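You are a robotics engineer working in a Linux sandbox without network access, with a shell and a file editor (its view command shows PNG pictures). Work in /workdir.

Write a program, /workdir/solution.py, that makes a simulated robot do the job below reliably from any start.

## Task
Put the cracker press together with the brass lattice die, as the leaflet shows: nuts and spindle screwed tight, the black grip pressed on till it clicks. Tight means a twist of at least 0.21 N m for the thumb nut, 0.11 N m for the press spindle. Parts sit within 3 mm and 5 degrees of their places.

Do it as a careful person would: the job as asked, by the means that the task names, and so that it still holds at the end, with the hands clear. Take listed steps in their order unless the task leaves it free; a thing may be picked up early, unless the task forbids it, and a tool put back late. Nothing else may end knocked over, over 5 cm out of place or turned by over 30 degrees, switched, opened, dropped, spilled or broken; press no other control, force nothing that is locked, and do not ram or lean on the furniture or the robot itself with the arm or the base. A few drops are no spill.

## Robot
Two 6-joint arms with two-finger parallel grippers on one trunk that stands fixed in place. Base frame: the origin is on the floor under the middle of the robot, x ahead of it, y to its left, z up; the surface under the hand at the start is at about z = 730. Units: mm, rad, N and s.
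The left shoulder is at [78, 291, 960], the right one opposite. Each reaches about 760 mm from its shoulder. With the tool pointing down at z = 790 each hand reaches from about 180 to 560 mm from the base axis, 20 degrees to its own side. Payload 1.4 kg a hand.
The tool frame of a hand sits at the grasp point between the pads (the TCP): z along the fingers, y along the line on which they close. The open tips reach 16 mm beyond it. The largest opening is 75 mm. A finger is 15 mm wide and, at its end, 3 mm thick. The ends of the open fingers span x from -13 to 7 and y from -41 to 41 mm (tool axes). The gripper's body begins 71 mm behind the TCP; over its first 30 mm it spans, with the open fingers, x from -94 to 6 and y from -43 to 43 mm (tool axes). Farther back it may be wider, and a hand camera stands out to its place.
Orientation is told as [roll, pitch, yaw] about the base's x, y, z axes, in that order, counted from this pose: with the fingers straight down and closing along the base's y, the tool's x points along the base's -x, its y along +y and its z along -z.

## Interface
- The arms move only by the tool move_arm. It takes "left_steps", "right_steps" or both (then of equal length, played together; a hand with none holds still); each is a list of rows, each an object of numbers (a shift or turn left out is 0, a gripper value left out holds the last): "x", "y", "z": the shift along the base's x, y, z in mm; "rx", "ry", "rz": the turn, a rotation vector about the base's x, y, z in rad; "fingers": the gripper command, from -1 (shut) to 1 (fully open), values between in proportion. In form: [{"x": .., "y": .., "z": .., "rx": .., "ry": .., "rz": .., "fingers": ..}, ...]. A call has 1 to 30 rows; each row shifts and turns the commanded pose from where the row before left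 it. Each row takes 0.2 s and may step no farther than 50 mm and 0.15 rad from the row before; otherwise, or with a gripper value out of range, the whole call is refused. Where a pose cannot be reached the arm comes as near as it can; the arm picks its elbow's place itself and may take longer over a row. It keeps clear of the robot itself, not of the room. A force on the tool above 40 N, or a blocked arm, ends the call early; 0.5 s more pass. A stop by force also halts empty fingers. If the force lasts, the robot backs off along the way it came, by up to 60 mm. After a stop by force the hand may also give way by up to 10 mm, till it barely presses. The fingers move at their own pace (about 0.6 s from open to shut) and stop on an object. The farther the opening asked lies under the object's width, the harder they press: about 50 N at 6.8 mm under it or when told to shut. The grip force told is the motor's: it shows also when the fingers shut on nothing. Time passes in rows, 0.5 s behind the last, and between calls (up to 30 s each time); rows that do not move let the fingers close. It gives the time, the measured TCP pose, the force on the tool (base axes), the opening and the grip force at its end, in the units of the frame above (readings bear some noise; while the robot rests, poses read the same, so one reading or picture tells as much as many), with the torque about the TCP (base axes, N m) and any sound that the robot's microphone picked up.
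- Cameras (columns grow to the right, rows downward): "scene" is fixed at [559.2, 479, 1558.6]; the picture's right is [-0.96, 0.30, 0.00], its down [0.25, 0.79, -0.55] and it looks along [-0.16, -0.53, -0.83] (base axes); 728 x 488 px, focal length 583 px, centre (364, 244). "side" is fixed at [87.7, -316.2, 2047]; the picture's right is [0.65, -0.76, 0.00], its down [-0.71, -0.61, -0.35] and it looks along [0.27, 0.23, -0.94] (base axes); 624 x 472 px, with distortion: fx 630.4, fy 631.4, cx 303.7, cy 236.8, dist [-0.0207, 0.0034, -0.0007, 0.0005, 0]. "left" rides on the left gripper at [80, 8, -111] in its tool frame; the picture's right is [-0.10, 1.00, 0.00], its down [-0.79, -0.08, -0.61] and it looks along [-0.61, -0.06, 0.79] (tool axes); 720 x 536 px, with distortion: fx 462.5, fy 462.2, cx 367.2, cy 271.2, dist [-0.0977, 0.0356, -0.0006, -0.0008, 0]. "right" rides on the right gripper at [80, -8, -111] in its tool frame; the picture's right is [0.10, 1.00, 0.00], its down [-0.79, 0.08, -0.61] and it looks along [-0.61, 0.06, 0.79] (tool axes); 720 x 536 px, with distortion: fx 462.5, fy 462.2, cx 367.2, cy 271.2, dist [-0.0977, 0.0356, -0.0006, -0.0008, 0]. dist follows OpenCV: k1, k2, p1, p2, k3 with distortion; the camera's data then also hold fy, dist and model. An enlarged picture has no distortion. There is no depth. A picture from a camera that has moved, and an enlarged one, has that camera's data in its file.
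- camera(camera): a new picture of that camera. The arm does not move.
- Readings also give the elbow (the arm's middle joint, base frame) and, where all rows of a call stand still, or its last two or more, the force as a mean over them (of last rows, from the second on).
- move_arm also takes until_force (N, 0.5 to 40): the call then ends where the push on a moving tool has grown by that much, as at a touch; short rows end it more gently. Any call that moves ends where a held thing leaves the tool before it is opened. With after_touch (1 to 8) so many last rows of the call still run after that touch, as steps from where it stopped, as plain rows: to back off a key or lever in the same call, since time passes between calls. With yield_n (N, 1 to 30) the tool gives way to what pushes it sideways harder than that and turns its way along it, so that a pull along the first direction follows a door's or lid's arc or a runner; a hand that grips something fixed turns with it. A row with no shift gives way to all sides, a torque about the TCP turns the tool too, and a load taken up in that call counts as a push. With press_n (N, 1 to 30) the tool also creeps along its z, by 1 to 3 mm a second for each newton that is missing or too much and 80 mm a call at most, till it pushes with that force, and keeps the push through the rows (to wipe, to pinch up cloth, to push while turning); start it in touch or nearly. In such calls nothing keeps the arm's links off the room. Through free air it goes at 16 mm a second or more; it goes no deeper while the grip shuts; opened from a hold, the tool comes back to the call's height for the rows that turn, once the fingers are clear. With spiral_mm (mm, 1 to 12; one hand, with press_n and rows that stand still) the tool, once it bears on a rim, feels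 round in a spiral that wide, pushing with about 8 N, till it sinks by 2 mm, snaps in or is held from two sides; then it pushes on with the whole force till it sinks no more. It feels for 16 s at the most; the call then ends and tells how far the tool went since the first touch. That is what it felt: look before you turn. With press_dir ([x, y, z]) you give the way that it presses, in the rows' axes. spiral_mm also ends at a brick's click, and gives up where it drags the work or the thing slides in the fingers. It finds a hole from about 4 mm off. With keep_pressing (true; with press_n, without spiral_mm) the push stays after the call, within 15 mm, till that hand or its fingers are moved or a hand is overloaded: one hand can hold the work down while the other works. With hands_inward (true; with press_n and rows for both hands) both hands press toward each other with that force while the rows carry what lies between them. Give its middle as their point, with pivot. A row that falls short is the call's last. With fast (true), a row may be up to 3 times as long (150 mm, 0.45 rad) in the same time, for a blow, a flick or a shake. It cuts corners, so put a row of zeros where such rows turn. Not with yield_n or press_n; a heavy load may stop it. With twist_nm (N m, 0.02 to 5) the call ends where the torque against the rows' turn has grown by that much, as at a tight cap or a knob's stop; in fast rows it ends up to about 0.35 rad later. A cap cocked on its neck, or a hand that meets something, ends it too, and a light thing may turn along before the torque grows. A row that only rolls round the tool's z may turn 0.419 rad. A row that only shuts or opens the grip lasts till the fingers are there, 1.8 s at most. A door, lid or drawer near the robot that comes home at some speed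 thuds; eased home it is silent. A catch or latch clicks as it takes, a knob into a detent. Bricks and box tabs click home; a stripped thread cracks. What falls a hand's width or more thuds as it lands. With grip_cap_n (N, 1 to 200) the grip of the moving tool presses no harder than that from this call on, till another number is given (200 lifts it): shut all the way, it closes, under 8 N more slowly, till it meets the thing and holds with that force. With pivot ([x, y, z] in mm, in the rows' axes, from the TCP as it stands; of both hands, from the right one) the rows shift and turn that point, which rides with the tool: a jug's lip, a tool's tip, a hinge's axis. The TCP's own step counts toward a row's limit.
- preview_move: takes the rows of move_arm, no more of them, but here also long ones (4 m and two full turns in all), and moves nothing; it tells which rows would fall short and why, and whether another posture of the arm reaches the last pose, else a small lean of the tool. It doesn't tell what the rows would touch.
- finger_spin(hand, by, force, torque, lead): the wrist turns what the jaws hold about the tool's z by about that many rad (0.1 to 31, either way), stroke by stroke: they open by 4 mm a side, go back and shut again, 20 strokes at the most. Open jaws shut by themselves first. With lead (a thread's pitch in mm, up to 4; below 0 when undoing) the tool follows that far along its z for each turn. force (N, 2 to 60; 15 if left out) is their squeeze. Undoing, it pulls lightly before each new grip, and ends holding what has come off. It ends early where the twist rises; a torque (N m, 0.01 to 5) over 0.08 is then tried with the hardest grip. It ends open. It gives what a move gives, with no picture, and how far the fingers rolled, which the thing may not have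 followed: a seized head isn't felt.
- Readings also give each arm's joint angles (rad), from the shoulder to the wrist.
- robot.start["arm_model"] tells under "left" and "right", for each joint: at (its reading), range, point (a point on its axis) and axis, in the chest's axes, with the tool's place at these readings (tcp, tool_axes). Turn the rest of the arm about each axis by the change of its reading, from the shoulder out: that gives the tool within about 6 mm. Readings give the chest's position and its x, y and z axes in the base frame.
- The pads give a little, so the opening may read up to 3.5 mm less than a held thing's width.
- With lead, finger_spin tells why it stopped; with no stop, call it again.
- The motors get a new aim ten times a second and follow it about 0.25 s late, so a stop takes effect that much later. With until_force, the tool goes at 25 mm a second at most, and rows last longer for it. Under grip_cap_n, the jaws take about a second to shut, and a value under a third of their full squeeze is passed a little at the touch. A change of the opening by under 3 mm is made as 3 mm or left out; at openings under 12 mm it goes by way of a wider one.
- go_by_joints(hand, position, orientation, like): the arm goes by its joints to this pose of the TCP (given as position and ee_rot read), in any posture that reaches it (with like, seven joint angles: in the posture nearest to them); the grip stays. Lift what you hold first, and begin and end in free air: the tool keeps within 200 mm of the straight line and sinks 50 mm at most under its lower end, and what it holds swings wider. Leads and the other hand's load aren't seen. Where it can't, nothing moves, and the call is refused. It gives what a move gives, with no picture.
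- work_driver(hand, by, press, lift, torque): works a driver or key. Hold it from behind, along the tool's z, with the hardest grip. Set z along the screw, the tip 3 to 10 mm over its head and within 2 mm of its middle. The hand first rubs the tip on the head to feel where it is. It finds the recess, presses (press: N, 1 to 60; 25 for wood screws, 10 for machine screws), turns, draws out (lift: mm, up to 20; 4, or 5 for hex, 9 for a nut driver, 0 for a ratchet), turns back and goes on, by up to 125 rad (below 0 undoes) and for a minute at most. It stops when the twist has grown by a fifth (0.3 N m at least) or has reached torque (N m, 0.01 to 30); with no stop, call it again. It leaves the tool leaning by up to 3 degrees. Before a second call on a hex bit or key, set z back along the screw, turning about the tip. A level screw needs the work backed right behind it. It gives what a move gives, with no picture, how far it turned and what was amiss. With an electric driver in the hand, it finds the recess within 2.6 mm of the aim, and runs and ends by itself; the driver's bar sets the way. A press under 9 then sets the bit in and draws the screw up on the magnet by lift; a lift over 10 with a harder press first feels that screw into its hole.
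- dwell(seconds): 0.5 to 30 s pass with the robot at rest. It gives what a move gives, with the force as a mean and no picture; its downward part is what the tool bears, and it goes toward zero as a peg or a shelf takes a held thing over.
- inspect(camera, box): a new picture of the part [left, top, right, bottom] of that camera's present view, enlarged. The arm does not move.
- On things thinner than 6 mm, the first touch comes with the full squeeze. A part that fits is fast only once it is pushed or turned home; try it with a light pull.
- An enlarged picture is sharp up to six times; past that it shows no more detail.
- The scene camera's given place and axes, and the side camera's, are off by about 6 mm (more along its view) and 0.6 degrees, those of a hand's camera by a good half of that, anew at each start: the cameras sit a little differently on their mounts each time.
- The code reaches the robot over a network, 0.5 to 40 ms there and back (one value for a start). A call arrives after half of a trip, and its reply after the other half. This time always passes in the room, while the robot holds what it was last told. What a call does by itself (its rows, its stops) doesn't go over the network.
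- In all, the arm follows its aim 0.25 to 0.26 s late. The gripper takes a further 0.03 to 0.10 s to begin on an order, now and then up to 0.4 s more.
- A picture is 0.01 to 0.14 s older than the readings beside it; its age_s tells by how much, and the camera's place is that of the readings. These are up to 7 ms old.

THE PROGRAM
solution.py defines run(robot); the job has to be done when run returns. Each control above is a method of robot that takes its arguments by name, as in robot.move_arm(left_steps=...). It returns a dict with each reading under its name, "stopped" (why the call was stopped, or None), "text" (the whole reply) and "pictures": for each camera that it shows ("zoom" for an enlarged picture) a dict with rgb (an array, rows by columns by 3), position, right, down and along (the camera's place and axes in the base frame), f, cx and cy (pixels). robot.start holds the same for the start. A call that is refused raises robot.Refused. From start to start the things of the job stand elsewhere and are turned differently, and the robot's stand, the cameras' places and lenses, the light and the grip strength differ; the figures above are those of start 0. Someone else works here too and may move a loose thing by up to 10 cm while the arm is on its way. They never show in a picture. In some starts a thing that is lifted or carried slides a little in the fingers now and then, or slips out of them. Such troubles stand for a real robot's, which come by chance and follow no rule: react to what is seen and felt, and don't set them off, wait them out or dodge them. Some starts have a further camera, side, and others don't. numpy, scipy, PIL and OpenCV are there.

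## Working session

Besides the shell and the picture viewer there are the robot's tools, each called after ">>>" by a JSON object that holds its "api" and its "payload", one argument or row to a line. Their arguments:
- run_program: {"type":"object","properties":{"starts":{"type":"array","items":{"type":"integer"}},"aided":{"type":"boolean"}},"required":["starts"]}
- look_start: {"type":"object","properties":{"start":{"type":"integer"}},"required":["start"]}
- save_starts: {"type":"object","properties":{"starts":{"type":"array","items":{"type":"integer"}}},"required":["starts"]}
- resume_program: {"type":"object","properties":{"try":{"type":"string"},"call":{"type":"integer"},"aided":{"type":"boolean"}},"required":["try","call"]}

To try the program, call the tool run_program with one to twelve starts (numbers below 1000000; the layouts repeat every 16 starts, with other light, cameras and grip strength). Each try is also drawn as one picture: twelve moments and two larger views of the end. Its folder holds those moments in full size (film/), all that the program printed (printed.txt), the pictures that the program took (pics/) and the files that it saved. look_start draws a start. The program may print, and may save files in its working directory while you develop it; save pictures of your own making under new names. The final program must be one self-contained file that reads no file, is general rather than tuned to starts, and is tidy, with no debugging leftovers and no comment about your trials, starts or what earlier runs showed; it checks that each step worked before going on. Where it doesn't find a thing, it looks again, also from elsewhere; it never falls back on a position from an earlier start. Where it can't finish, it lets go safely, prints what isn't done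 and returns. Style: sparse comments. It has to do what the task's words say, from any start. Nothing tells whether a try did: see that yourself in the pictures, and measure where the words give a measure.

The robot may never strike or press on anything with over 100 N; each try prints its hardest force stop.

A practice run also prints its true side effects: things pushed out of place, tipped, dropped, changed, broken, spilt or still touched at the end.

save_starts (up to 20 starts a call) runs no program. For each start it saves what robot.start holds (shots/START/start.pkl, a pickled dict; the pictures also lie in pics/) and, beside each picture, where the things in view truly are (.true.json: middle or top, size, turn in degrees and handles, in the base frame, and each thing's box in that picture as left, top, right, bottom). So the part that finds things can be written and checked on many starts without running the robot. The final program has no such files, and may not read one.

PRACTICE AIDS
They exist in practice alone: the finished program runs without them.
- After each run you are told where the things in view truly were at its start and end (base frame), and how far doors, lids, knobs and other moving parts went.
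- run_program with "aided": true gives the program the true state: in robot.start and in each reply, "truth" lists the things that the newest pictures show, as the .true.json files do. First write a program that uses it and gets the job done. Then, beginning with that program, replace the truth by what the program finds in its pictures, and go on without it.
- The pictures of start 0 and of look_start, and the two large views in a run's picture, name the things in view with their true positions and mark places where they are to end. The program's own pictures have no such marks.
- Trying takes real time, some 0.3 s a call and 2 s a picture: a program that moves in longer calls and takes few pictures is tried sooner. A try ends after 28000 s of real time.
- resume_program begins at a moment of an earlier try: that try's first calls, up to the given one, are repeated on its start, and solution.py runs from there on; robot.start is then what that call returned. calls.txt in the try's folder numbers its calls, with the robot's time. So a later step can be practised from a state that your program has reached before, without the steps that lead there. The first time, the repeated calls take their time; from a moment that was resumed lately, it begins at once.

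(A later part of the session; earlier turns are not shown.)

```bash
cd /workdir; cat src/a_geo.py
```

```text
import copy  # DEV
import itertools
from collections import Counter
from contextlib import contextmanager, suppress
from functools import cached_property, lru_cache, partial
from math import acos, atan2, cos, hypot, pi, sin

import cv2
import numpy as np
from numpy.linalg import inv, norm
from scipy.spatial import ConvexHull
from scipy.spatial.transform import Rotation

# ---------------------------------------------------------------- poses

DOWN = np.diag([-1.0, 1.0, -1.0])
UP = np.array([0.0, 0.0, 1.0])
rad = np.radians


def P(*a):  # DEV
    import dbg  # DEV
    dbg.P(*a)  # DEV


def dd(A, B):  # DEV
    return np.r_[diff(A, B)[:3], np.degrees(diff(A, B)[3:])]  # DEV


def turn(v):
    return cv2.Rodrigues(np.asarray(v, float))[0]


def rotvec(R):
    return Rotation.from_matrix(R).as_rotvec()


def pose(R=None, p=(0, 0, 0)):
    T = np.eye(4)
    if R is not None:
        T[:3, :3] = R
    T[:3, 3] = p
    return T


def shift(x=0.0, y=0.0, z=0.0):
    return pose(None, (x, y, z))


def spin(angle):
    return pose(turn(angle * UP))


def tip(angle):
    return pose(turn([0, angle, 0]))


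def apply(T, X):
    return np.asarray(X, float) @ T[:3, :3].T + T[:3, 3]


def nudge(T, d):
    return pose(turn(d[3:]) @ T[:3, :3], T[:3, 3] + d[:3])


def diff(A, B):
    return np.r_[A[:3, 3] - B[:3, 3], rotvec(A[:3, :3] @ B[:3, :3].T)]


def squared(T):
    u, _, v = np.linalg.svd(T[:3, :3])
    return pose(u @ v, T[:3, 3])


def between(a, b):
    """The smallest rotation that takes direction a to direction b."""
    w = np.cross(a, b)
    return turn(w / (norm(w) + 1e-12) * np.arctan2(norm(w), np.dot(a, b)))


def aim(heading, tilt):
    """Tool axes: fingers closing level, tilted from straight down toward the heading."""
    return turn(heading * UP) @ turn([0, -tilt, 0]) @ DOWN


def lean(T):
    return np.arccos(np.clip(T[2, 2], -1, 1))


def wrap(a, period=2 * np.pi):
    return (a + period / 2) % period - period / 2


def spread(*sigmas):
    return np.diag(np.square(np.array(sigmas, float)))


# ---------------------------------------------------------------- shapes


class Solid:
    """A convex body (cylinder about z, or polytope) with bores along z, and the edges it shows."""

    def __init__(self, points, lines=(), circle=None, holes=(), opaque=True):
        self.points = np.array(points, float)
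        self.lines, self.circle, self.holes, self.opaque = list(lines), circle, holes, opaque
        self.z = self.points[:, 2].min(), self.points[:, 2].max()
        self.centre = self.points.mean(0)
        self.radius = norm(self.points - self.centre, axis=1).max() + 2
        if circle:
            self.planes = np.array([[0, 0, -1, self.z[0]], [0, 0, 1, -self.z[1]]])
        elif opaque:
            self.planes = np.unique(ConvexHull(self.points).equations.round(5), axis=0)

    def blocks(self, P, D, far, skin):
        along = D @ self.planes[:, :3].T
        t = -(P @ self.planes[:, :3].T + self.planes[:, 3] + skin) / np.where(abs(along) < 1e-9, 1e-9, along)
        a = np.maximum(np.where(along <= -1e-9, t, 0).max(1), 0)
        b = np.minimum(np.where(along > -1e-9, t, 1e9).min(1), far)
        if self.circle:
            lo, hi = tube_span(P, D, *self.circle[:2], self.circle[2] - skin)
            a, b = np.maximum(a, lo), np.minimum(b, hi)
        hit = b > a
        for x, y, r in self.holes:
            lo, hi = tube_span(P, D, x, y, r + skin)
            hit &= (lo > a) | (hi < b)
        return hit

    def skin(self, spacing):
        """Points all over the surface."""
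        out = []
        for a, b, c in self.points[ConvexHull(self.points).simplices]:
            n = int(max(norm(a - b), norm(b - c), norm(c - a)) / spacing * 1.5) + 1
            i, j = np.triu_indices(n + 1)
            out.append(a + np.outer(i / n, b - a) + np.outer((n - j) / n, c - a))
        out = np.vstack([self.points, *out])
        return out[np.unique(np.round(out / spacing), axis=0, return_index=True)[1]]

    def distance(self, P):
        d = (self.planes[:, :3] @ P.T + self.planes[:, 3:]).max(0)
        if self.circle:
            e = np.hypot(P[:, 0] - self.circle[0], P[:, 1] - self.circle[1]) - self.circle[2]
            d = np.where((d > 0) & (e > 0), np.hypot(d, e), np.maximum(d, e))
        for x, y, r in self.holes:
            d = np.maximum(d, r - np.hypot(P[:, 0] - x, P[:, 1] - y))
        return d


def tube_span(P, D, x, y, r):
    o = P[:, :2] - (x, y)
    a, b = (D[:, :2] ** 2).sum(1) + 1e-12, (o * D[:, :2]).sum(1)
    q = b * b - a * ((o * o).sum(1) - r * r)
    w = np.sqrt(np.maximum(q, 0))
    return np.where(q > 0, (-b - w) / a, 1e9), np.where(q > 0, (-b + w) / a, -1e9)


def ring_points(r, z, n, x=0.0, y=0.0, phase=0.0):
    t = phase + np.arange(n) * 2 * np.pi / n
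    return np.c_[x + r * np.cos(t), y + r * np.sin(t), np.full(n, z)]


def disc(r, z0, z1, bore=0.0, x=0.0, y=0.0):
    points = np.vstack([ring_points(r, z, 16, x, y) for z in (z0, z1)])
    return Solid(points, circle=(x, y, r), holes=[(x, y, bore)] if bore else [])


def prism(corners, z0, z1, holes=()):
    low, top = ([(*c[:2], z) for c in corners] for z in (z0, z1))
    lines = [(f[i - 1], f[i]) for f in (low, top) for i in range(len(f))] + list(zip(low, top))
    return Solid(low + top, lines, holes=holes)


def slab(hx, hy, z0, z1, holes=(), x=0.0, y=0.0):
    return prism([(x + hx, y + hy), (x - hx, y + hy), (x - hx, y - hy), (x + hx, y - hy)], z0, z1, holes)


def blank(solid):
    """A body that hides others but whose own edges are too soft to go by."""
    solid.lines = []
    return solid


def wire(points):
    return Solid(points, zip(points[:-1], points[1:]), opaque=False)


def outline(shape, eye, density):
    """Points and tangents on the edges that a shape may show to the eye."""
    P, D, lines = [], [], []
    for s in shape:
        lines += s.lines
        if s.circle:
            x, y, r = s.circle
            mid, half = atan2(eye[1] - y, eye[0] - x), acos(r / max(r, hypot(eye[0] - x, eye[1] - y)))
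            lines += [[(x + r * cos(t), y + r * sin(t), z) for z in s.z] for t in (mid - half, mid + half)]
        for (x, y, r), z in itertools.product([*s.holes, s.circle] if s.circle else s.holes, s.z):
            n = max(12, int(2 * pi * r * density))
            P.append(ring_points(r, z, n, x, y))
            D.append(ring_points(1, 0, n, phase=pi / 2))
    a, b = np.array(lines, float).transpose(1, 0, 2)
    length = norm(b - a, axis=1)
    n = np.maximum(1, (length * density).astype(int))
    i = np.repeat(np.arange(len(n)), n)
    t = (np.arange(len(i)) - (np.cumsum(n) - n)[i] + 0.5) / n[i]
    return np.vstack([*P, a[i] + t[:, None] * (b - a)[i]]), np.vstack([*D, (b - a)[i] / length[i, None]])


def hidden(shape, T, X, eye, skin):
    P = (X - T[:3, 3]) @ T[:3, :3]
    D = (eye - X) @ T[:3, :3]
    far = norm(D, axis=1)
    D /= far[:, None]
    out = np.zeros(len(P), bool)
    for s in shape:
        if s.opaque and (((s.centre - P) ** 2).sum(1) - np.einsum("ij,ij->i", s.centre - P, D) ** 2 < s.radius ** 2).any():
            out |= s.blocks(P, D, far, skin)
    return out


def finger_edges(gap):
    outer = [(7, 3.9, 11), (7, 5.2, 4), (7, 6.5, -4), (7, 10.4, -18.3), (7, 15.2, -30), (7, 19.4, -40.3)]
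    inner = [(3, 0, 16), (-3, 0, 16), (-5.6, 0, 14.4), (-19.7, 0, -0.2), (-32.8, 0.6, -15.2)]
    return [wire([(x, s * (gap / 2 + y), z) for x, y, z in line]) for s in (1, -1) for line in (outer, inner)]


@lru_cache(maxsize=None)
def hand_shape(gap):
    tip = [(x, y, z) for z, t, xs in ((16, 3.3, (5, -4)), (11, 4, (7, -9)), (-5, 6.7, (7, -24))) for x in xs for y in (0, t)]
    mid = [(x, y, z) for z, t, xs in ((-5, 6.7, (7, -24)), (-42, 20.5, (7, -59))) for x in xs for y in (0, t)]
    root = [(x, y, z) for z, t, xs in ((-42, 20.5, (7, -59)), (-55, 25, (7, -94)), (-68, 25, (7, -94))) for x in xs
            for y in (0, t if x > -70 else 16)]
    fingers = [Solid([(x, s * (gap / 2 + y), z) for x, y, z in piece]) for piece in (tip, mid, root) for s in (1, -1)]
    return fingers + [slab(50, 43, -88, -60, x=-44), disc(30, -180, -88, x=-44)]


@lru_cache(maxsize=None)
def hand_cloud(gap):
    solids = hand_shape(gap) + [slab(16, 24, -130, -96, x=82), slab(35, 12, -125, -105, x=35), slab(12, 18, -120, -88, x=-82)]
    return np.vstack([s.skin(4 if s.z[1] > -50 else 7 if s.z[1] > -90 else 10) for s in solids])


# ---------------------------------------------------------------- pictures


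class View:
    def __init__(self, picture, T=None):
        self.rgb = picture["rgb"]
        self.h, self.w = self.rgb.shape[:2]
        axes = np.array([picture[k] for k in ("right", "down", "along")]).T
        self.T = squared(pose(axes, picture["position"])) if T is None else T
        self.f = np.array([picture["f"], picture.get("fy", picture["f"])])
        self.c = np.array([picture["cx"], picture["cy"]]) - 0.5
        self.dist = np.array(picture.get("dist", np.zeros(5)), float)
        self.covers = []

    @cached_property
    def tone(self):
        return (50 * cv2.GaussianBlur(16 * np.sqrt(self.rgb.astype(np.float32) + 8), (0, 0), 0.7)).astype(np.int16)

    @property
    def eye(self):
        return self.T[:3, 3]

    def pixel(self, X):
        C = (np.asarray(X) - self.eye) @ self.T[:3, :3]
        x, y = (np.clip(C[..., i] / np.maximum(C[..., 2], 1), -1.5, 1.5) for i in (0, 1))
        k1, k2, p1, p2, k3 = self.dist
        r = x * x + y * y
        g = 1 + r * (k1 + r * (k2 + r * k3))
        return np.stack([x * g + 2 * p1 * x * y + p2 * (r + 2 * x * x),
                         y * g + p1 * (r + 2 * y * y) + 2 * p2 * x * y], -1) * self.f + self.c

    def ray(self, uv):
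        K = np.array([[self.f[0], 0, self.c[0]], [0, self.f[1], self.c[1]], [0, 0, 1]])
        n = cv2.undistortPoints(np.asarray(uv, float).reshape(-1, 1, 2), K, self.dist).reshape(-1, 2)
        return np.c_[n, np.ones(len(n))] @ self.T[:3, :3].T

    def on_level(self, uv, z):
        d = self.ray(uv)
        return self.eye + d * ((z - self.eye[2]) / d[:, 2])[:, None]

    def inside(self, uv, margin=3):
        return (uv > margin).all(-1) & (uv < (self.w - 1 - margin, self.h - 1 - margin)).all(-1)

    def showing(self, mask):
        """The same view with a mask in place of the picture."""
        v = copy.copy(self)
        v.__dict__.pop("grain", None)
        v.tone = (2500 * cv2.GaussianBlur(mask.astype(np.float32), (0, 0), 1)).astype(np.int16)[..., None].repeat(3, 2)
        return v

    def lean(self):  # DEV
        v = copy.copy(self)  # DEV
        [v.__dict__.pop(k, None) for k in ("grain", "tone", "flow", "busy", "tints")]  # DEV
        return v  # DEV

    def paint(self, shape, T, scale=1.0):
        mask = np.zeros((int(self.h * scale), int(self.w * scale)), np.uint8)
        for s in shape:
            if s.opaque:
                uv = np.round(self.pixel(apply(T, s.points)) * scale * 8).astype(np.int32)
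                cv2.fillConvexPoly(mask, cv2.convexHull(uv), 1, 8, 3)
        return mask

    def covered(self):
        mask = np.zeros((self.h, self.w), np.uint8)
        for shape, T in self.covers:
            mask |= self.paint(shape, T)
        return cv2.dilate(mask, np.ones((5, 5)))

    @cached_property
    def grain(self):
        """Edge strength and direction (as a doubled angle) at each pixel."""
        gx, gy = (cv2.Sobel(self.tone, cv2.CV_32F, *order) / 400 for order in ((1, 0), (0, 1)))
        a, b, c = (np.einsum("ijk,ijk->ij", u, v) for u, v in ((gx, gx), (gy, gy), (gx, gy)))
        return np.dstack([a - b, 2 * c]) / (a + b + 12)[..., None]

    def red(self):
        r, g, b = cv2.split(cv2.GaussianBlur(self.rgb.astype(np.float32), (0, 0), 1) + 4)
        return (r > 2.1 * g) & (b > 0.7 * g)


def packed(image):
    return np.clip(np.round(50 * image), -127, 127).astype(np.int8)


def sample(image, uv):
    """An image's values at some pixels; images of whole numbers hold fiftieths."""
    grid = np.asarray(uv, np.float32).reshape(-1, uv.shape[-2], 2)
    method = cv2.INTER_NEAREST if image.dtype == np.int8 else cv2.INTER_LINEAR
    out = cv2.remap(image, grid, None, method, borderMode=cv2.BORDER_REPLICATE).reshape(uv.shape[:-1] + image.shape[2:])
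    return out if image.dtype == np.float32 else out * np.float32(0.02)


def bare_edges(view, shape, T, step):
    """Edge points that the shape itself does not hide: in space, in the picture, and their normals there."""
    eye = apply(inv(T), view.eye)
    P, D = outline(shape, eye, min(2.0, view.f[0] / norm(eye) / step))
    X = apply(T, P)
    ok = ~hidden(shape, T, X, view.eye, 0.15)
    uv = view.pixel(X[ok])
    t = view.pixel(X[ok] + 0.1 * D[ok] @ T[:3, :3].T) - uv
    return X[ok], uv, t[:, ::-1] * (-1, 1) / (norm(t, axis=1)[:, None] + 1e-12)


def visible_edges(view, shape, T, others=(), step=4.0):
    X, uv, normal = bare_edges(view, shape, T, step)
    ok = view.inside(uv) & (norm(X - view.eye, axis=1) > 70)
    for other, at in [*others, *view.covers]:
        ok[ok] = ~hidden(other, at, X[ok], view.eye, -0.7)
    return X[ok], uv[ok], normal[ok]


def nearest_edges(view, uv, normal, sigma):
    """For each point: how far along its normal the likeliest picture edge lies, and how clear it is."""
    reach = int(np.ceil(2.5 * sigma)) + 1
    grid = uv[:, None] + np.arange(-reach - 1, reach + 2)[None, :, None] * normal[:, None]
    side = np.c_[normal[:, 1], -normal[:, 0]][:, None]
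    line = sum(sample(view.tone, grid + a * side) for a in (-1.2, 0, 1.2)) / 3
    G = norm(line[:, 2:] - line[:, :-2], axis=2) / 2
    left, mid, right = G[:, :-2], G[:, 1:-1], G[:, 2:]
    peak = (mid >= left) & (mid > right)
    off = np.arange(1 - reach, reach) + peak * 0.5 * (left - right) / np.minimum(left - 2 * mid + right, -1e-6)
    clear = peak * mid ** 2 / (mid ** 2 + 16)
    pick = np.arange(len(uv)), (clear * mid ** 0.3 * np.exp(-0.5 * (off / sigma) ** 2)).argmax(1)
    return off[pick], clear[pick]


def pixel_jacobian(view, X, origin):
    G = np.stack([(view.pixel(X + 0.05 * e) - view.pixel(X)) / 0.05 for e in np.eye(3)], 2)
    return np.concatenate([G, np.cross((X - origin)[:, None], G)], 2)


def edge_jacobian(view, X, normal, origin):
    return (pixel_jacobian(view, X, origin) * normal[..., None]).sum(1)


def fit(views, shape, T, cov, sigmas=(4, 3, 2, 1.5, 1, 1), others=(), mean=None):
    """Pull a shape's pose onto the pictures' edges. Gives pose, share of edges found, covariance."""
    mean = T if mean is None else mean
    prior = inv(cov)
    score, H = 0.0, np.zeros((6, 6))
    for sigma in sigmas:
        rows = []
        for v in views:
            X, uv, normal = visible_edges(v, shape, T, others)
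            if len(X) >= 6:
                rows.append((edge_jacobian(v, X, normal, T[:3, 3]), *nearest_edges(v, uv, normal, sigma)))
        if not rows:
            return T, 0.0, cov
        A, off, clear = (np.concatenate(c) for c in zip(*rows))
        d, pull = np.zeros(6), prior @ diff(T, mean)
        for _ in range(5):
            w = clear / (1 + ((off - A @ d) / (0.6 * sigma)) ** 2) ** 2 / (2 * sigma ** 2)
            H = (A * w[:, None]).T @ A
            d = np.linalg.solve(H + prior, A.T @ (w * off) - pull)
        T = nudge(T, d)
        score = float(np.sum(clear * (abs(off - A @ d) < 1)) / (len(off) + 8))
    return T, score, inv(H + prior)


def locate(view, shape, T, cov, others=(), tries=4):
    """Like fit, but searches all poses that the covariance allows."""
    X, uv, normal = visible_edges(view, shape, T, others)
    if len(X) < 12:
        return T, 0.0, cov
    X, uv, normal = (a[::len(X) // 160 + 1] for a in (X, uv, normal))
    J, root = pixel_jacobian(view, X, T[:3, 3]), np.linalg.cholesky(cov)
    _, sizes, axes = np.linalg.svd((J @ root).reshape(-1, 6) / np.sqrt(len(X)), full_matrices=False)
    step = 2.5
    while np.prod(2 * np.floor(3 * sizes / step) + 1) > 12000:
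        step *= 1.15
    steps = [np.arange(-n, n + 1) * step for n in np.floor(3 * sizes / step)]
    grid = np.stack(np.meshgrid(*steps), -1).reshape(-1, 6)
    grid = grid[norm(grid / sizes, axis=1) < 3.4]
    moves = (grid / sizes) @ axes @ root.T
    field = sample(cv2.GaussianBlur(view.grain, (0, 0), 0.55 * step), uv + np.einsum("nij,mj->mni", J, moves))
    merit = np.einsum("mni,ni->m", field, doubled(normal)) * np.exp(-0.02 * ((grid / sizes) ** 2).sum(1))
    sigmas = [*np.geomspace(step, 1, int(3.5 * np.log(step)) + 2), 1]
    found, least = [], 0.7 * merit.max()
    while len(found) < tries and merit.max() >= least and np.isfinite(merit.max()) or not found:
        i = merit.argmax()
        found.append(fit([view], shape, nudge(T, moves[i]), cov, sigmas, others, T))
        merit[norm(grid - grid[i], axis=1) < 1.8 * step] = -np.inf
    return max(found, key=lambda f: f[1] - 0.003 * diff(f[0], T) @ np.linalg.solve(cov, diff(f[0], T)))


def doubled(normal):
    return np.stack([normal[..., 0] ** 2 - normal[..., 1] ** 2, 2 * normal[..., 0] * normal[..., 1]], -1)
```

```bash
cd /workdir; cat src/b_parts.py src/c_arm.py
```

```text
# ---------------------------------------------------------------- the press

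PAD = np.array([0.0, 0.0, 13.0])
ROD, ROD_TOP = 60.0, 209.5

STAND = [blank(slab(55, 85, 0, 14)), slab(37.9, 77.8, 60.5, 72, [(0, 0, 20.2)]),
         *[disc(12.5, 13, 62, y=y) for y in (ROD, -ROD)], *[disc(3.7, 72, 208.4, y=y) for y in (ROD, -ROD)]]
YOKED = STAND + [slab(15, 76, 177, 189, [(0, ROD, 4.75), (0, -ROD, 4.75), (0, 0, 6.8)])]


class Kind:
    """A part: its shape (upright, foot at z = 0), its looks, how it is gripped and where it belongs on the stand."""

    width = pad = seat = entry = weight = drop = sides = lies = pitch = play = 0
    squeeze, depth, tilt, sunk, least, farther = 200, PAD[2], rad(25), 3, 0.52, 1.3
    marks = ends = leans = ()

    def __init__(self, name, shape, **facts):
        self.name, self.shape, self.plain = name, shape, self
        self.__dict__.update(facts)
        self.cloud = np.vstack([s.skin(5) for s in shape if s.opaque])
        self.low, self.high = self.cloud.min(0), self.cloud.max(0)
        self.height, self.middle = self.high[2], (self.low + self.high) / 2
        self.size = max(self.high - self.low)
        self.hover = min(self.height - self.pad, 20) + 25

    def held_at(self, pad, width):
        """The same part, gripped elsewhere."""
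        other = object.__new__(Kind)
        vars(other).update(vars(self), pad=pad, width=width)
        return other

    def distance(self, P):
        return np.min([s.distance(P) for s in self.shape if s.opaque], axis=0)

    def apparent(self, T, eye):
        """Where the part seems to be from a hand's camera, as its rounded rims make it look small."""
        away = apply(T, self.middle) - eye
        return shift(*self.farther * away[:2] / norm(away)) @ T

    @cached_property
    def core(self):
        P = np.mgrid[tuple(slice(a + 1.5, b, 2.5) for a, b in zip(self.low, self.high))].reshape(3, -1).T
        P = P[self.distance(P) < -1.2]
        return P[::len(P) // 150 + 1]

    def __reduce__(self):  # DEV
        return next(k for k, v in globals().items() if v is self.plain)  # DEV


def die_shape():
    return [disc(19.5, 0, 8), disc(29, 8, 16), disc(22.4, 16, 32), disc(21.3, 32, 34.2)]


def lobes(r, z):
    points = ring_points(r, z, 36)
    points[:, :2] *= 1 + 0.04 * np.cos(np.arange(36) * pi / 3)[:, None]
    return wire([*points, points[0]])


def streaks(r, z0, z1, n):
    return [wire(ends) for ends in zip(ring_points(r, z0, n), ring_points(r, z1, n))]


def ridges(r, levels):
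    return [wire([*ring_points(r, z, 8), (r, 0, z)]) for z in levels]


# Tints: logarithms of brightness, red over green and green over blue, against the board's.
BRASS, STEEL, BLACK = (-0.45, 0.12, 0.62), (-0.15, -0.13, -0.26), (-0.92, -0.15, -0.3)

DIE = Kind("lattice die", die_shape(), tint=BRASS, width=44.6, pad=26, seat=64, entry=8, weight=3.3, leans=[1.97])
STAR = Kind("star die", die_shape(), tint=STEEL)
RING = Kind("sealing ring", [disc(29, 0, 8, 23.2)], tint=(-0.45, 0.55, 0.3), width=58, pad=6.2, seat=80, entry=18, squeeze=4)
BARREL = Kind("barrel", [disc(27, 0, 80, 23)], tint=(-0.45, 0.02, 0.0), width=54, pad=60, seat=88, entry=10, weight=3.0)
PISTON = Kind("piston", [disc(22, 0, 26), disc(9, 26, 50)], tint=(0.05, -0.14, -0.25),
              width=18, pad=44, seat=98, entry=70, weight=0.7, drop=21, leans=[2.06])
COLLAR = Kind("collar", [disc(22.3, 0, 6, 12), disc(29, 6, 15, 12)], tint=BLACK, farther=3.4,
              width=58, pad=11.5, seat=162, entry=6, weight=0.8)
YOKE = Kind("yoke", [slab(76, 15, 0, 12, [(ROD, 0, 4.75), (-ROD, 0, 4.75), (0, 0, 6.8)])], tint=(-0.9, 0.8, -0.24),
            width=30, pad=6.5, seat=177, entry=32.5, weight=4.0, sides=2, play=0.13)
NUT = Kind("thumb nut", [disc(9, 0, 3, 4.2), disc(14.8, 3, 14, 4.2)], tint=BRASS, least=0.34, farther=2.2,
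           width=29.4, pad=8.5, seat=189, entry=20.5, weight=0.7, drop=7.3, pitch=1.25,
           turn_at=13.5, turn_depth=2, turn_tilts=rad([72, 80, 65]))
SPINDLE = Kind("spindle", [disc(5.9, 0, 21), disc(14, 21, 42), disc(6, 42, 58)], tint=STEEL, lies=pi / 2, least=0.3, farther=1.8,
               marks=streaks(14, 22, 41, 14) + streaks(6, 44, 57, 7) + ridges(6.4, range(2, 19, 3)),
               width=28, pad=31.5, seat=168, entry=23.5, weight=1.2, depth=8, tilt=rad(65), drop=11, sunk=4.5, pitch=1.75,
               turn_at=38, turn_depth=6, turn_tilts=rad([57, 50, 65, 42]), ends=[(9, 12), (51, 12)])
GRIP = Kind("grip", [disc(12.7, 0, 16), blank(prism(ring_points(26.5, 0, 12), 16.7, 26.4)),
                     blank(prism(ring_points(23, 0, 12), 26, 29.4)), lobes(27.2, 16.7), lobes(27.2, 26.4), lobes(24.3, 29.5)],
            tint=BLACK, least=0.5, farther=1.8, width=54, pad=21.5, seat=212, entry=14, weight=0.5, leans=[0.88])
SOCKET = Kind("socket", [disc(14.2, 0, 22, 6.6)], tint=(-0.4, 0.08, 0.1))
FRAME = Kind("press stand", STAND)
LEAFLET = Kind("leaflet", [Solid([(x, y, z) for x, z in ((148, 0), (330, 270), (360, 270), (360, 0)) for y in (-218, 218)])])
PARTS = [BARREL, RING, PISTON, COLLAR, DIE, STAR, GRIP, YOKE, SOCKET, NUT, NUT, SPINDLE]


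class Thing:
    def __init__(self, kind, T, merit=1.0):
        self.kind, self.T, self.merit, self.examined = kind, T, merit, False

    @property
    def middle(self):
        return apply(self.T, self.kind.middle)

    @property
    def least(self):
        """The merit with which it counts as seen again."""
        return 0.8 * np.clip(self.merit, 0.3, self.kind.least)

    def clearance(self, P, enough):
        """The least distance to the points, which are given as rows x, y, z."""
        reach = abs(self.T[:3, :3]) @ (self.kind.high - self.kind.middle) + enough
        for i, mid in zip((2, 1, 0), self.middle[::-1]):
            P = P[:, abs(P[i] - mid) < reach[i]]
            if not P.size:
                return enough
        return self.kind.distance((P.T - self.T[:3, 3]) @ self.T[:3, :3]).min()

    def overlaps(self, other):
        return other.clearance(apply(self.T, self.kind.cloud).T, 0) < -3.5
# ---------------------------------------------------------------- arms

LIMITS = np.array([[-2.5, 2.5], [-1.45, 1.98], [0.48, 2.95], [-1.48, 1.48], [0.2, 2.94], [-1.98, 1.98]])
UPPER, FORE, BEND, WRIST, TOOL = 264.0, hypot(60, 245), atan2(60, 245), 74.0, np.array([44.0, 0.0, 166.3])
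MOTOR = slab(63.5, 32, -49, 36, x=-31.5).skin(10)

# What the readings miss: joint offsets, joint play, sag per mm of lever, base shift, camera mount.
OFFSET, PLAY, SAG, BASE, MOUNT = slice(0, 6), slice(6, 12), slice(12, 18), slice(18, 21), slice(21, 27)
SAG_MEAN = rad([0, 0.0007, 0.001, 0.006, 0.003, 0])
PLAY_SIZE = rad([0.14, 0.1, 0.1, 0.2, 0.22, 0.2])
STIFFNESS = 1000 * np.array([80.0, 80, 80, 10, 10, 10])
STICK = 0.004
ERROR_SIZE = np.r_[rad([1.5, 1.2, 1.2, 2, 2, 2]), PLAY_SIZE, 0.7 * SAG_MEAN + 1e-7, 11, 11, 3, [0.5] * 3, [0.008] * 3]
FLOOR = spread(0.1, 0.1, 0.1, 0.001, 0.001, 0.001)


class Trouble(Exception):
    """A step did not work."""


class NoWay(Trouble):
    """A move was given up for want of room."""


class Stopped(Trouble):
    """The robot ended a move early."""


class Chain:
    """Closed-form kinematics: a yaw joint, three pitch joints and a two-joint wrist."""

    def __init__(self, side, chest):
        self.s = s = -1 if side == "left" else 1
        self.base = np.array(chest) + (60, -300 * s, 0)
        self.rest = np.array([[1.0, 0, 0], [0, 0, s], [0, -s, 0]])

    def fk(self, q):
        a, b, c = q[1], q[1] + q[2] - BEND, q[1] + q[2] + q[3]
        yaw = turn([0, 0, self.s * q[0]])
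        wrist = [20 + UPPER * sin(a) + FORE * sin(b) + WRIST * sin(c), 0, UPPER * cos(a) + FORE * cos(b) + WRIST * cos(c)]
        R = yaw @ turn([0, c, 0]) @ turn([self.s * q[4], 0, 0]) @ turn([0, q[5], 0]) @ self.rest
        return pose(R, self.base + yaw @ wrist + R @ TOOL)

    def ik(self, T):
        x, y, z = T[:3, 3] - T[:3, :3] @ TOOL - self.base
        yaw = atan2(y, x)
        M = turn([0, 0, -yaw]) @ T[:3, :3] @ self.rest.T
        c = atan2(self.s * M[0, 1], self.s * M[2, 1])
        r, z = hypot(x, y) - 20 - WRIST * sin(c), z - WRIST * cos(c)
        elbow = acos(np.clip((r * r + z * z - UPPER ** 2 - FORE ** 2) / (2 * UPPER * FORE), -1, 1))
        a = atan2(r, z) - atan2(FORE * sin(elbow), UPPER + FORE * cos(elbow))
        return np.array([self.s * yaw, a, elbow + BEND, wrap(c - a - elbow - BEND), acos(np.clip(M[1, 1], -1, 1)),
                         atan2(self.s * M[1, 0], -self.s * M[1, 2])])

    def jacobian(self, q):
        """For the point between the pads."""
        T = self.fk(q)
        out = np.zeros((6, 6))
        for i, d in enumerate(1e-5 * np.eye(6)):
            step = (self.fk(q + d) - T) / 1e-5
            W = step[:3, :3] @ T[:3, :3].T
            out[:, i] = *apply(step, PAD), W[2, 1], W[0, 2], W[1, 0]
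        return out

    def links(self, q):
        """Points along the forearm and wrist."""
        a, b, c = q[1], q[1] + q[2] - BEND, q[1] + q[2] + q[3]
        elbow, fore, wrist = (n * np.array([sin(t), 0, cos(t)]) for n, t in ((UPPER, a), (FORE, b), (WRIST, c)))
        points = [elbow + t * fore for t in np.linspace(0, 1, 9)] + [elbow + fore + t * wrist for t in (0.5, 1)]
        return self.base + (np.array(points) + (20, 0, 0)) @ turn([0, 0, self.s * q[0]]).T

    def motor(self, q):
        """Points on the wrist's motor, which does not turn with the hand, in the tool's frame."""
        return MOTOR @ turn([self.s * q[4], 0, 0]) @ turn([0, q[5], 0]) @ self.rest - TOOL

    def levers(self, q):
        """How far the hand's weight hangs out from each joint."""
        a, b, c = q[1], q[1] + q[2] - BEND, q[1] + q[2] + q[3]
        hand = (WRIST + 36 * sin(q[4])) * sin(c)
        return np.array([0, UPPER * sin(a) + FORE * sin(b) + hand, FORE * sin(b) + hand, hand, -36 * cos(q[4]) * cos(c), 0])


def slack(q):
    return min((q - LIMITS[:, 0]).min(), (LIMITS[:, 1] - q).min())


def eased(length):
    n = max(1, int(np.ceil(1.5 * length)))
    t = np.arange(1, n + 1) / n
    return t * t * (3 - 2 * t)


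class Arm:
    """Moves and sees in the true frame of the stand, learning what its readings miss."""

    load, free_level = None, 0.0

    def __init__(self, cell, side):
        self.cell, self.side = cell, side
        self.chain = Chain(side, cell.now["chest position"])
        self.forget()
        self.mount, self.cmd = np.eye(4), self.read
        self.goal, self.trim, self.push = self.q, np.zeros(6), np.zeros(6)

    def forget(self):
        self.x, self.P = np.zeros(len(ERROR_SIZE)), spread(*ERROR_SIZE)
        self.x[SAG] = SAG_MEAN

    def reading(self, name):
        return np.array(self.cell.now[f"{self.side}_{name}"])

    @property
    def read(self):
        return pose(Rotation.from_euler("xyz", self.reading("ee_rot")).as_matrix() @ DOWN, self.reading("position"))

    @property
    def q(self):
        return self.chain.ik(self.read)

    @property
    def gap(self):
        return float(self.reading("finger_gap"))

    @property
    def tool(self):
        return self.tool_at(self.q)

    def tool_at(self, q, x=None):
        x = self.x if x is None else x
        return shift(*x[BASE]) @ self.chain.fk(q + x[OFFSET] + x[PLAY] + x[SAG] * self.chain.levers(q))

    def joints_for(self, T):
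        q = self.chain.ik(shift(*-self.x[BASE]) @ T) - self.x[OFFSET] - self.x[PLAY]
        return q - self.x[SAG] * self.chain.levers(q)

    def joints_near(self, T):
        """Joint angles within their range: where a pose is out of reach, the pads keep their place and the tool leans."""
        q, weight = self.joints_for(T), np.array([1, 1, 1, 50, 50, 50])
        if slack(q) < 0:
            for _ in range(8):
                q = np.clip(q, *LIMITS.T)
                free = (q > LIMITS[:, 0]) & (q < LIMITS[:, 1])
                miss = weight * diff(T @ shift(*PAD), self.tool_at(q) @ shift(*PAD))
                step = np.linalg.lstsq(weight[:, None] * self.chain.jacobian(q)[:, free], miss, rcond=None)[0]
                q[free] += step * min(1, 0.2 / (norm(step) + 1e-9))
        return np.clip(q, *LIMITS.T)

    def relaxed(self, T, most):
        """The tool pose, with its closing line tipped by up to most where the arm falls short of it."""
        axis = np.cross(T[:3, 1], UP)
        axis *= np.sign(T[:3, 1] @ (T[:3, 3] - self.chain.base))
        for angle in np.arange(0, most + 0.005, 0.01):
            tipped = nudge(T @ shift(*PAD), np.r_[0, 0, 0, angle * axis]) @ shift(*-PAD)
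            if slack(self.joints_for(tipped)) > 0.04:
                break
        return tipped

    # ------------------------------------------------------------ seeing

    def find_fingers(self, picture):
        """Learn how the camera sits on the hand from where the fingers show."""
        view = View(picture)
        view.T = inv(self.read) @ view.T
        dark = view.showing(cv2.GaussianBlur(view.rgb.max(2), (0, 0), 1.5) < 75)
        shape, cov, found = finger_edges(self.gap), spread(8, 8, 8, 0.006, 0.006, 0.006), []
        for depth in (-8, 0, 8):
            T = fit([dark], shape, shift(*depth * view.T[:3, 2]), cov, (20, 14, 10, 6, 4), mean=np.eye(4))[0]
            found.append(fit([view], shape, T, cov, mean=np.eye(4)))
        T, score, _ = max(found, key=lambda f: f[1])
        self.mount = inv(T)
        return score

    def eye_at(self, view, x):
        return self.tool_at(view.q, x) @ nudge(np.eye(4), x[MOUNT]) @ self.mount @ view.on_hand

    def refresh(self, view):
        view.T, view.tool = self.eye_at(view, self.x), self.tool_at(view.q)
        other = self.cell.other(self)
        view.covers = [(hand_shape(view.gap), view.tool), (hand_shape(round(other.gap)), other.tool)]
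        return view

    def view_of(self, picture):
        view = View(picture)
        view.q, view.on_hand, view.gap = self.q, inv(self.read) @ view.T, round(self.gap)
        return self.refresh(view)

    def look(self, box=None):
        if box is None:
            return self.view_of(self.cell.call("camera", camera=self.side)["pictures"][self.side])
        return self.view_of(self.cell.call("inspect", camera=self.side, box=box)["pictures"]["zoom"])

    def slope(self, model, x):
        """A pose that depends on the errors x, and its derivative."""
        here = model(x)
        return here, np.array([diff(model(x + d), here) for d in 0.01 * np.diag(ERROR_SIZE)]).T / (0.01 * ERROR_SIZE)

    def doubt(self, model, P=None):
        J = self.slope(model, self.x)[1]
        return J @ (self.P if P is None else P) @ J.T + FLOOR

    def seeming(self, view, T):
        return lambda x: view.T @ inv(self.eye_at(view, x)) @ T

    def carrying(self, x):
        return self.tool_at(self.q, x) @ self.load.T

    def learn(self, model, view, shape, others=(), least=0.5):
        """Correct the errors by where the view shows a shape whose pose there is model(errors)."""
        T = model(self.x)
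        seen, score, left = locate(view, shape, T, self.doubt(model), others)
        if 0 < score < 0.65:
            loose = self.P.copy()
            loose[PLAY, PLAY] += spread(*3 * PLAY_SIZE)
            again = locate(view, shape, T, self.doubt(model, loose), others)
            if again[1] > max(least, score + 0.08):
                (seen, score, left), self.P = again, loose
        if score > least:
            x = self.x
            for _ in range(2):
                expected, J = self.slope(model, x)
                gain = self.P @ J.T @ inv(J @ self.P @ J.T + FLOOR)
                x = self.x + gain @ (diff(seen, expected) + J @ (x - self.x))
            self.x, self.P = x, self.P - gain @ J @ self.P + gain @ left @ gain.T
        return score

    def anchor(self, view, shape, T, others=(), least=0.5):
        score = self.learn(self.seeming(view, T), view, shape, others, least)
        self.refresh(view)
        return score

    def age(self, moved):
        """Play is taken up anew as the joints move or their load changes."""
        keep = np.ones(len(self.x))
        keep[PLAY] = 0.9 * np.exp(-abs(moved) / 0.1)
        self.x = self.x * keep
        self.P = self.P * np.outer(keep, keep) + np.diag((1 - keep ** 2) * ERROR_SIZE ** 2)

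    # ------------------------------------------------------------ moving

    def run(self, rows, **options):
        before = self.q
        for i in range(0, len(rows), 30):
            reply = self.cell.call("move_arm", **{f"{self.side}_steps": rows[i:i + 30]}, **options)
            short = any("out of reach" in key for key in reply) or self.reading("joint angles")[3] < BEND
            if reply["stopped"] or short:
                self.cmd, self.goal, self.trim, self.push = self.read, self.q, np.zeros(6), np.zeros(6)
                break
        self.age(self.q - before)
        if norm(diff(self.read, self.cmd)[:3]) > 9 and "press_n" not in options:  # DEV
            self.load or P("      LAG", self.cell.robot.n, dd(self.read, self.cmd)[:3], self.reading("wrist_force"), self.q)  # DEV
        if reply["stopped"]:
            raise Stopped(reply["stopped"])
        if short:
            P("SHORT", [v for k, v in reply.items() if "out of reach" in k])  # DEV
            self.resync()
            raise NoWay(f"the {self.side} arm fell short")

    def resync(self):
        """Command the pose that is read, since the commanded one drifts from the sum of the rows."""
        read, q = self.read, self.q
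        with suppress(Trouble):
            self.cell.call("go_by_joints", hand=self.side, position=self.reading("position").tolist(),
                           orientation=self.reading("ee_rot").tolist(), like=np.insert(q, 2, 0).tolist())
            self.cmd, self.goal, self.trim, self.push = read, q, np.zeros(6), np.zeros(6)

    def follow(self, qs, push=None, **options):
        """Run through joint angles while the wrench that the hand exerts (N, N mm) goes over to push."""
        push = self.push if push is None else np.r_[push, np.zeros(6 - len(push))]
        weight = np.r_[self.load.kind.weight * UP if self.load else np.zeros(3), 0, 0, 0]
        rows = []
        for i, q in enumerate(qs):
            self.trim = np.clip(self.trim + q - self.goal, np.minimum(self.trim, -STICK), np.maximum(self.trim, STICK))
            wrench = weight + push + (self.push - push) * (1 - (i + 1) / len(qs))
            lead = self.trim + self.chain.jacobian(q).T @ wrench / STIFFNESS
            T = self.chain.fk(np.clip(q + lead, *(LIMITS + (-0.05, 0.05)).T))
            d = diff(T, self.cmd)
            n = int(max(norm(d[:3]) / 49, norm(d[3:]) / 0.148)) + 1
            row = np.r_[np.round(d[:3] / n, 1), d[3:] / n]  # the robot takes shifts in tenths of a millimetre
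            rows += [dict(zip(("x", "y", "z", "rx", "ry", "rz"), map(float, row)))] * n
            self.cmd, self.goal = nudge(self.cmd, n * row), q
        self.age(self.chain.jacobian(q).T @ (push - self.push) / 5000)
        self.push = push
        return self.run(rows, **options)

    def trace(self, poses, push=None, **options):
        return self.follow([self.joints_near(T) for T in poses], push, **options)

    def glide(self, legs):
        qs, a = [], self.goal
        for b, pace in legs:
            path = [self.chain.fk(a + t * (b - a)) for t in np.linspace(0, 1, 5)]
            d = np.array([diff(v, u) for u, v in zip(path, path[1:])])
            length = max(norm(d[:, :3], axis=1).sum(), 320 * norm(d[:, 3:], axis=1).sum()) / pace
            qs += [a + t * (b - a) for t in eased(length)] + [b]
            a = b
        return self.follow(qs, ())

    def reach(self, T, push=(), pace=12.0, rows=1, **options):
        """Go straight to a pose."""
        start = self.tool_at(self.goal)
        d = diff(T, start)
        steps = eased(max(norm(d[:3]) / pace, 300 * norm(d[3:]) / pace, rows / 1.5))
        return self.trace([nudge(start, t * d) for t in steps], push, **options)

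    def withdraw(self):
        """Rise to the level from which the hand last went down."""
        rise = self.free_level - self.tool[2, 3]
        if rise > 3:
            self.reach(shift(z=rise) @ self.tool, pace=8)

    def fingers(self, gap, **options):
        with suppress(NoWay):
            self.run([{"fingers": float(np.clip(gap / 37.5 - 1, -1, 1))}], **options)

    def settle(self, goal, within=0.5, point=PAD, tries=6):
        """Creep up on a pose against the joints' friction."""
        for _ in range(tries):
            error = diff(goal @ shift(*point), self.tool @ shift(*point))
            if norm(error[:3]) < within and norm(error[3:]) < within / 60:
                return True
            q = self.joints_near(goal)
            J = np.diag([1, 1, 1, 200, 200, 200]) @ self.chain.jacobian(q)
            damped = np.linalg.solve(J.T @ J + 45 ** 2 * np.eye(6), J.T @ J)
            miss, lead = damped @ (q - self.q), damped @ (self.goal + self.trim - self.q)
            way = np.sign(miss) * (abs(miss) > within / np.array([700, 700, 500, 330, 250, 120]))
            trim = self.goal + self.trim - q + 0.8 * miss * abs(way) + way * np.clip(0.002 - way * lead, 0, 0.006)
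            self.goal, self.trim = q, trim * 0.03 / max(*abs(trim), 0.03)
            self.follow([q])
        return False
```

```bash
cd /workdir; cat src/d_cell.py
```

```text
# ---------------------------------------------------------------- the work place

TABLE, BOARD = 730.0, 742.0
BOARD_EDGES = np.array([[-190, -305], [360, 305]])
HAND = Kind("hand", hand_shape(75) + [slab(90, 35, -260, -95, x=-10)])
LIMB = Kind("limb", [disc(40, -40, 40)])
TRUNK = Thing(Kind("trunk", [disc(140, 740, 1140)]), np.eye(4))
CAMERA = np.array([80.0, 0.0, -110.0])
PARK = np.array([-0.45, -0.1, 1.75, 1.2, pi / 2, 0.0])


class Cell:
    """The robot, what stands around it, and ways between."""

    def __init__(self, robot):
        self.robot, self.now = robot, dict(robot.start)
        self.arms = [Arm(self, side) for side in ("left", "right")]
        self.stand, self.centre = None, np.zeros(3)
        self.fixed, self.loose, self.heard, self.shunned = [], [], [], []

    @property
    def things(self):
        return self.fixed + self.loose

    def call(self, name, **arguments):
        try:
            reply = getattr(self.robot, name)(**arguments)
        except self.robot.Refused as refusal:
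            raise Trouble(f"the robot refused: {refusal}") from refusal
        self.now.update(reply)
        self.heard += [str(reply["heard"])] if reply.get("heard") else []
        return reply

    def other(self, arm):
        return self.arms[arm is self.arms[0]]

    def around(self, T, *skip):
        """What may hide a thing at T."""
        return [(t.kind.shape, t.T) for t in self.things
                if t not in skip and t.kind is not LEAFLET and norm(t.T[:2, 3] - T[:2, 3]) < 220]

    @staticmethod
    def body(arm):
        return [Thing(HAND, arm.tool)] + [Thing(LIMB, shift(*p)) for p in arm.chain.links(arm.q)[::2]]

    def room(self, arm, tool, gap, load=None, skip=(), enough=25.0, alone=False):
        """The least distance between the arm, with its load, and anything else."""
        q = arm.chain.ik(tool)
        P = np.vstack([hand_cloud(round(gap)), arm.chain.motor(q), *([apply(load.T, load.kind.cloud)] if load else [])])
        grace = np.maximum(0, 12 + 0.25 * np.minimum(P[:, 2], 0))
        P, links = tool[:3, :3] @ P.T + tool[:3, 3:], arm.chain.links(q).T
        least = min(enough, (P[2] + grace).min() - BOARD)
        low = P[:2, P[2] < BOARD].T - self.centre[:2]
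        least = np.max([BOARD_EDGES[0] - low, low - BOARD_EDGES[1]], axis=(0, 2), initial=-1e3).min(initial=least)
        for t in [TRUNK, *self.things, *([] if alone else self.body(self.other(arm)))]:
            if t not in skip:
                margin = 35 * (t.kind in (HAND, LIMB))
                least = min(least, t.clearance(P, max(least, 0) + margin) - margin)
                if t.kind.height > 100 or margin:
                    least = min(least, t.clearance(links, max(least, 0) + margin + 42) - margin - 42)
        return least

    def travel(self, arm, goal):
        """Go to the joint angles by the shortest clear way that is found."""
        def room(q):
            return self.room(arm, arm.tool_at(q), arm.gap, arm.load, enough=40)

        def raised(q):
            T, out = arm.tool_at(q), [q]
            outward = np.r_[T[:2, 3] - arm.chain.base[:2], 0]
            outward /= norm(outward)
            behind = np.cross(UP, T[:3, 1])
            behind *= np.sign(behind @ outward) / (norm(behind) + 1e-9)
            steps = [up * UP - back * behind for up, back in ((40, 0), (90, 0), (150, 0), (220, 0), (290, 0), (25, 80),
                                                              (70, 60), (70, 130), (220, 120))]
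            aside = np.sign(T[1, 3] - self.stand[1, 3]) if self.stand is not None else 0
            for step in steps + [(0, 50 * aside, 20), (0, 70 * aside, 80)]:
                for lift in (0, 0.25, 0.5, 0.8):
                    via = arm.joints_for(nudge(T, np.r_[step, lift * np.cross(outward, UP)]))
                    if slack(via) > 0:
                        out.append(via)
                        break
            return out

        ends = [(arm.tool_at(q)[:3, 3], 0.6 * room(q)) for q in (arm.goal, goal)]
        if ends[1][1] <= 0:
            raise NoWay(f"no room for the {arm.side} hand")

        def length(a, b):
            return norm((a - b) * (450, 450, 350, 240, 170, 90))

        def tightest(a, b):
            """The least room on a leg, or 0 where that is too little."""
            t, least, total = 0.0, 40.0, length(a, b) + 1e-6
            while t < 1:
                q = a + t * (b - a)
                here, away = room(q), [norm(arm.tool_at(q)[:3, 3] - p) for p, _ in ends]
                excused = ends[0][1] < 0.5 and away[0] < 8
                if here < min(18, *(max(r, 0.5) + 0.08 * max(d - 40, 0) for d, (_, r) in zip(away, ends))) and not excused:
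                    return 0
                t, least = t + max(0.6 * here, 3) / total, min(least, max(here, 1))
            return least

        first, last = raised(arm.goal), raised(goal)
        nodes = first + last + [PARK * (0, 1, 1, 1, 1, 1), PARK]
        n, end = len(first), len(first) + len(last)
        ways = [[0, i, *via, j, n] for i in range(n) for j in range(n, end) for via in ([], [end], [end + 1])]
        ways = [list(dict.fromkeys(w)) for w in ways]
        ways.sort(key=lambda w: sum(length(nodes[i], nodes[j]) + 25 for i, j in zip(w, w[1:])))
        known = {}
        for way in ways:
            legs = list(zip(way, way[1:]))
            if all(known.get(leg, 1) for leg in legs):
                for i, j in legs:
                    known[i, j] = known.get((i, j)) or tightest(nodes[i], nodes[j])
                    if not known[i, j]:
                        break
                else:
                    arm.free_level = 0
                    arm.glide([(nodes[j], np.clip(2.2 * known[i, j], 14, 45)) for i, j in legs])
                    arm.free_level = arm.tool[2, 3]
                    return
        raise NoWay(f"no clear way for the {arm.side} arm")

    def approach(self, arm, tool, gap):
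        """Go to a pose and have the empty fingers so far open there."""
        self.park(self.other(arm))
        arm.resync()
        early = self.room(arm, arm.tool, gap) > 8
        if early:
            arm.fingers(gap)
        self.travel(arm, arm.joints_near(tool))
        if not early:
            arm.fingers(gap)

    def sight(self, thing, eye):
        """The share of a thing that no other hides from the eye."""
        X = apply(thing.T, thing.kind.core)
        return 1 - np.any([hidden(shape, T, X, eye, -1) for shape, T in self.around(thing.T, thing)] + [X[:, 2] < 0], axis=0).mean()

    def face(self, arm, target, heading, tilt, distance, thing=None):
        """Turn the hand's camera on the target, from as near the wanted side as there is room and sight for."""
        places = []
        for dh, dt, dd in itertools.product(rad([0, 15, -15, 30, -30, 50, -50, 75, -75]), rad([0, 10, -10, 20, -20, 35]), (0, 30, -30, 70)):
            tool = facing(target, heading + dh, tilt + dt, distance + dd)
            if slack(arm.joints_for(tool)) > 0.02 and apply(tool, hand_cloud(75)[::4])[:, 2].min() > BOARD + 94:
                covered = 1 - self.sight(thing, apply(tool, CAMERA)) if thing else 0
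                close = 1 - min(self.fixed[0].clearance(apply(tool, CAMERA)[:, None], 100), 100) / 100
                places.append((dh ** 2 + dt ** 2 + (dd / 150) ** 2 + 4 * covered + 4 * close ** 2, tool))
        roomy = (tool for _, tool in sorted(places, key=lambda p: p[0]) if self.room(arm, tool, arm.gap, arm.load) > 20)
        for tool in itertools.islice(roomy, 0, 12, 3):
            with suppress(NoWay):
                return self.travel(arm, arm.joints_for(tool))
        raise NoWay(f"the {arm.side} hand finds no place to look from")

    def park(self, arm):
        if norm(arm.q - PARK) > 0.2:
            try:
                self.travel(arm, PARK)
            except NoWay:
                self.travel(self.other(arm), PARK)
                self.travel(arm, PARK)

    # ------------------------------------------------------------ choosing grasps

    @contextmanager
    def trying(self, tool):
        """A tool pose at which something goes wrong counts as awkward for the rest of the step."""
        self.shunned.append(tool)
        yield
        self.shunned.pop()

    def strain(self, arm, tool, rise, play):
        """How awkward it is to work between this pose and one higher by rise; inf when out of reach."""
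        cost = sum(2 * np.exp(-(norm(T[:3, :3] - tool[:3, :3]) / 0.4) ** 2 - (norm(T[:3, 3] - tool[:3, 3]) / 30) ** 2)
                   for T in self.shunned)
        for z in (-3, rise):
            T = arm.relaxed(shift(z=z) @ tool, play) if play else shift(z=z) @ tool
            q = arm.joints_for(T)
            if slack(q) < 0.02:
                return np.inf
            cost += (10 + 3000 * play) * T[2, 1] ** 2 + 0.1 / (slack(q) + 0.05) + 3 * max(0.75 - q[2], 0)
            cost += 0.25 * q[5] ** 2 + 0.5 * (q[4] - pi / 2) ** 2
        return cost

    def options(self, arm, tools, rise, play=0):
        rated = ((self.strain(arm, T, rise, play), T) for T in tools)
        return sorted((r for r in rated if r[0] < np.inf), key=lambda r: r[0])

    def easiest(self, arm, options, rise, gap, skip, bound=np.inf):
        """The best of some rated tool poses once the room around them is counted too."""
        best = bound, None
        for cost, tool in options:
            if cost >= best[0]:
                break
            worst = cost
            for z in np.linspace(0, rise, 4):
                room = self.room(arm, shift(z=z) @ tool, gap, skip=skip, enough=12, alone=True)
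                worst = max(worst, cost + 12 / (room + 1) - 12 / 13 if room > 0 else np.inf)
                if worst >= best[0]:
                    break
            else:
                best = worst, tool
        return best

    def plan(self, thing, seat):
        """The easiest way to take a thing and set it at the seat in one grasp: cost, arm, and both tool poses."""
        kind, ways, on_stand = thing.kind, [], seat[2, 3] > BOARD + 50
        seat, rise = (shift(z=kind.drop) @ seat, kind.entry + 20 - kind.drop) if on_stand else (seat, 35)
        for arm, (tilt, hold) in itertools.product(self.arms, grasps(kind)):
            take = self.options(arm, spun(kind, thing.T, hold), kind.hover)
            put = take and self.options(arm, spun(kind, seat, hold), rise, kind.play * on_stand)
            if put:
                ways.append((min(2 * (tilt - kind.tilt) ** 2, 3), arm, take, put))
        best = np.inf, None, None, None
        for base, arm, take, put in sorted(ways, key=lambda w: w[0] + w[2][0][0] + w[3][0][0]):
            a, first = self.easiest(arm, take, kind.hover, kind.width + 10, [thing], best[0] - base - put[0][0])
            if first is not None:
                b, last = self.easiest(arm, put, rise, kind.width + 3, [thing], best[0] - base - a)
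                if last is not None:
                    best = base + a + b, arm, first, last
        return best


@lru_cache(maxsize=None)
def grasps(kind):
    """By tilt from a part's axis: the tool poses, in its frame, at which the fingers meet it only where they grip."""
    fingers = hand_cloud(round(kind.width + 5))
    ways = [(tilt, shift(z=kind.pad) @ pose(aim(0, tilt)) @ shift(z=-kind.depth)) for tilt in rad(np.arange(-130, 131, 5))]
    return [(tilt, hold) for tilt, hold in ways if kind.distance(apply(hold, fingers)).min() > 0]


def spun(kind, T, hold):
    """Tool poses with one hold on a part at T, all round it, whose fingers close level and point no higher than level."""
    tools = T @ spins(kind.sides or 48) @ hold
    lowest = tools[:, 2, 3] + 80 * tools[:, 2, 0] - 111 * tools[:, 2, 2]
    return tools[(abs(tools[:, 2, 1]) < 0.28) & (tools[:, 2, 2] < 0.3) & (lowest > TABLE)]


@lru_cache(maxsize=None)
def spins(n):
    return np.array([spin(a) for a in np.arange(n) * 2 * pi / n])


def facing(target, heading, tilt, distance):
    """The tool pose whose camera has the target clear of the fingers."""
    R = aim(heading, tilt)
    return pose(R, target - R @ (CAMERA + distance * np.array([-0.37, 0, 0.93])))
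```

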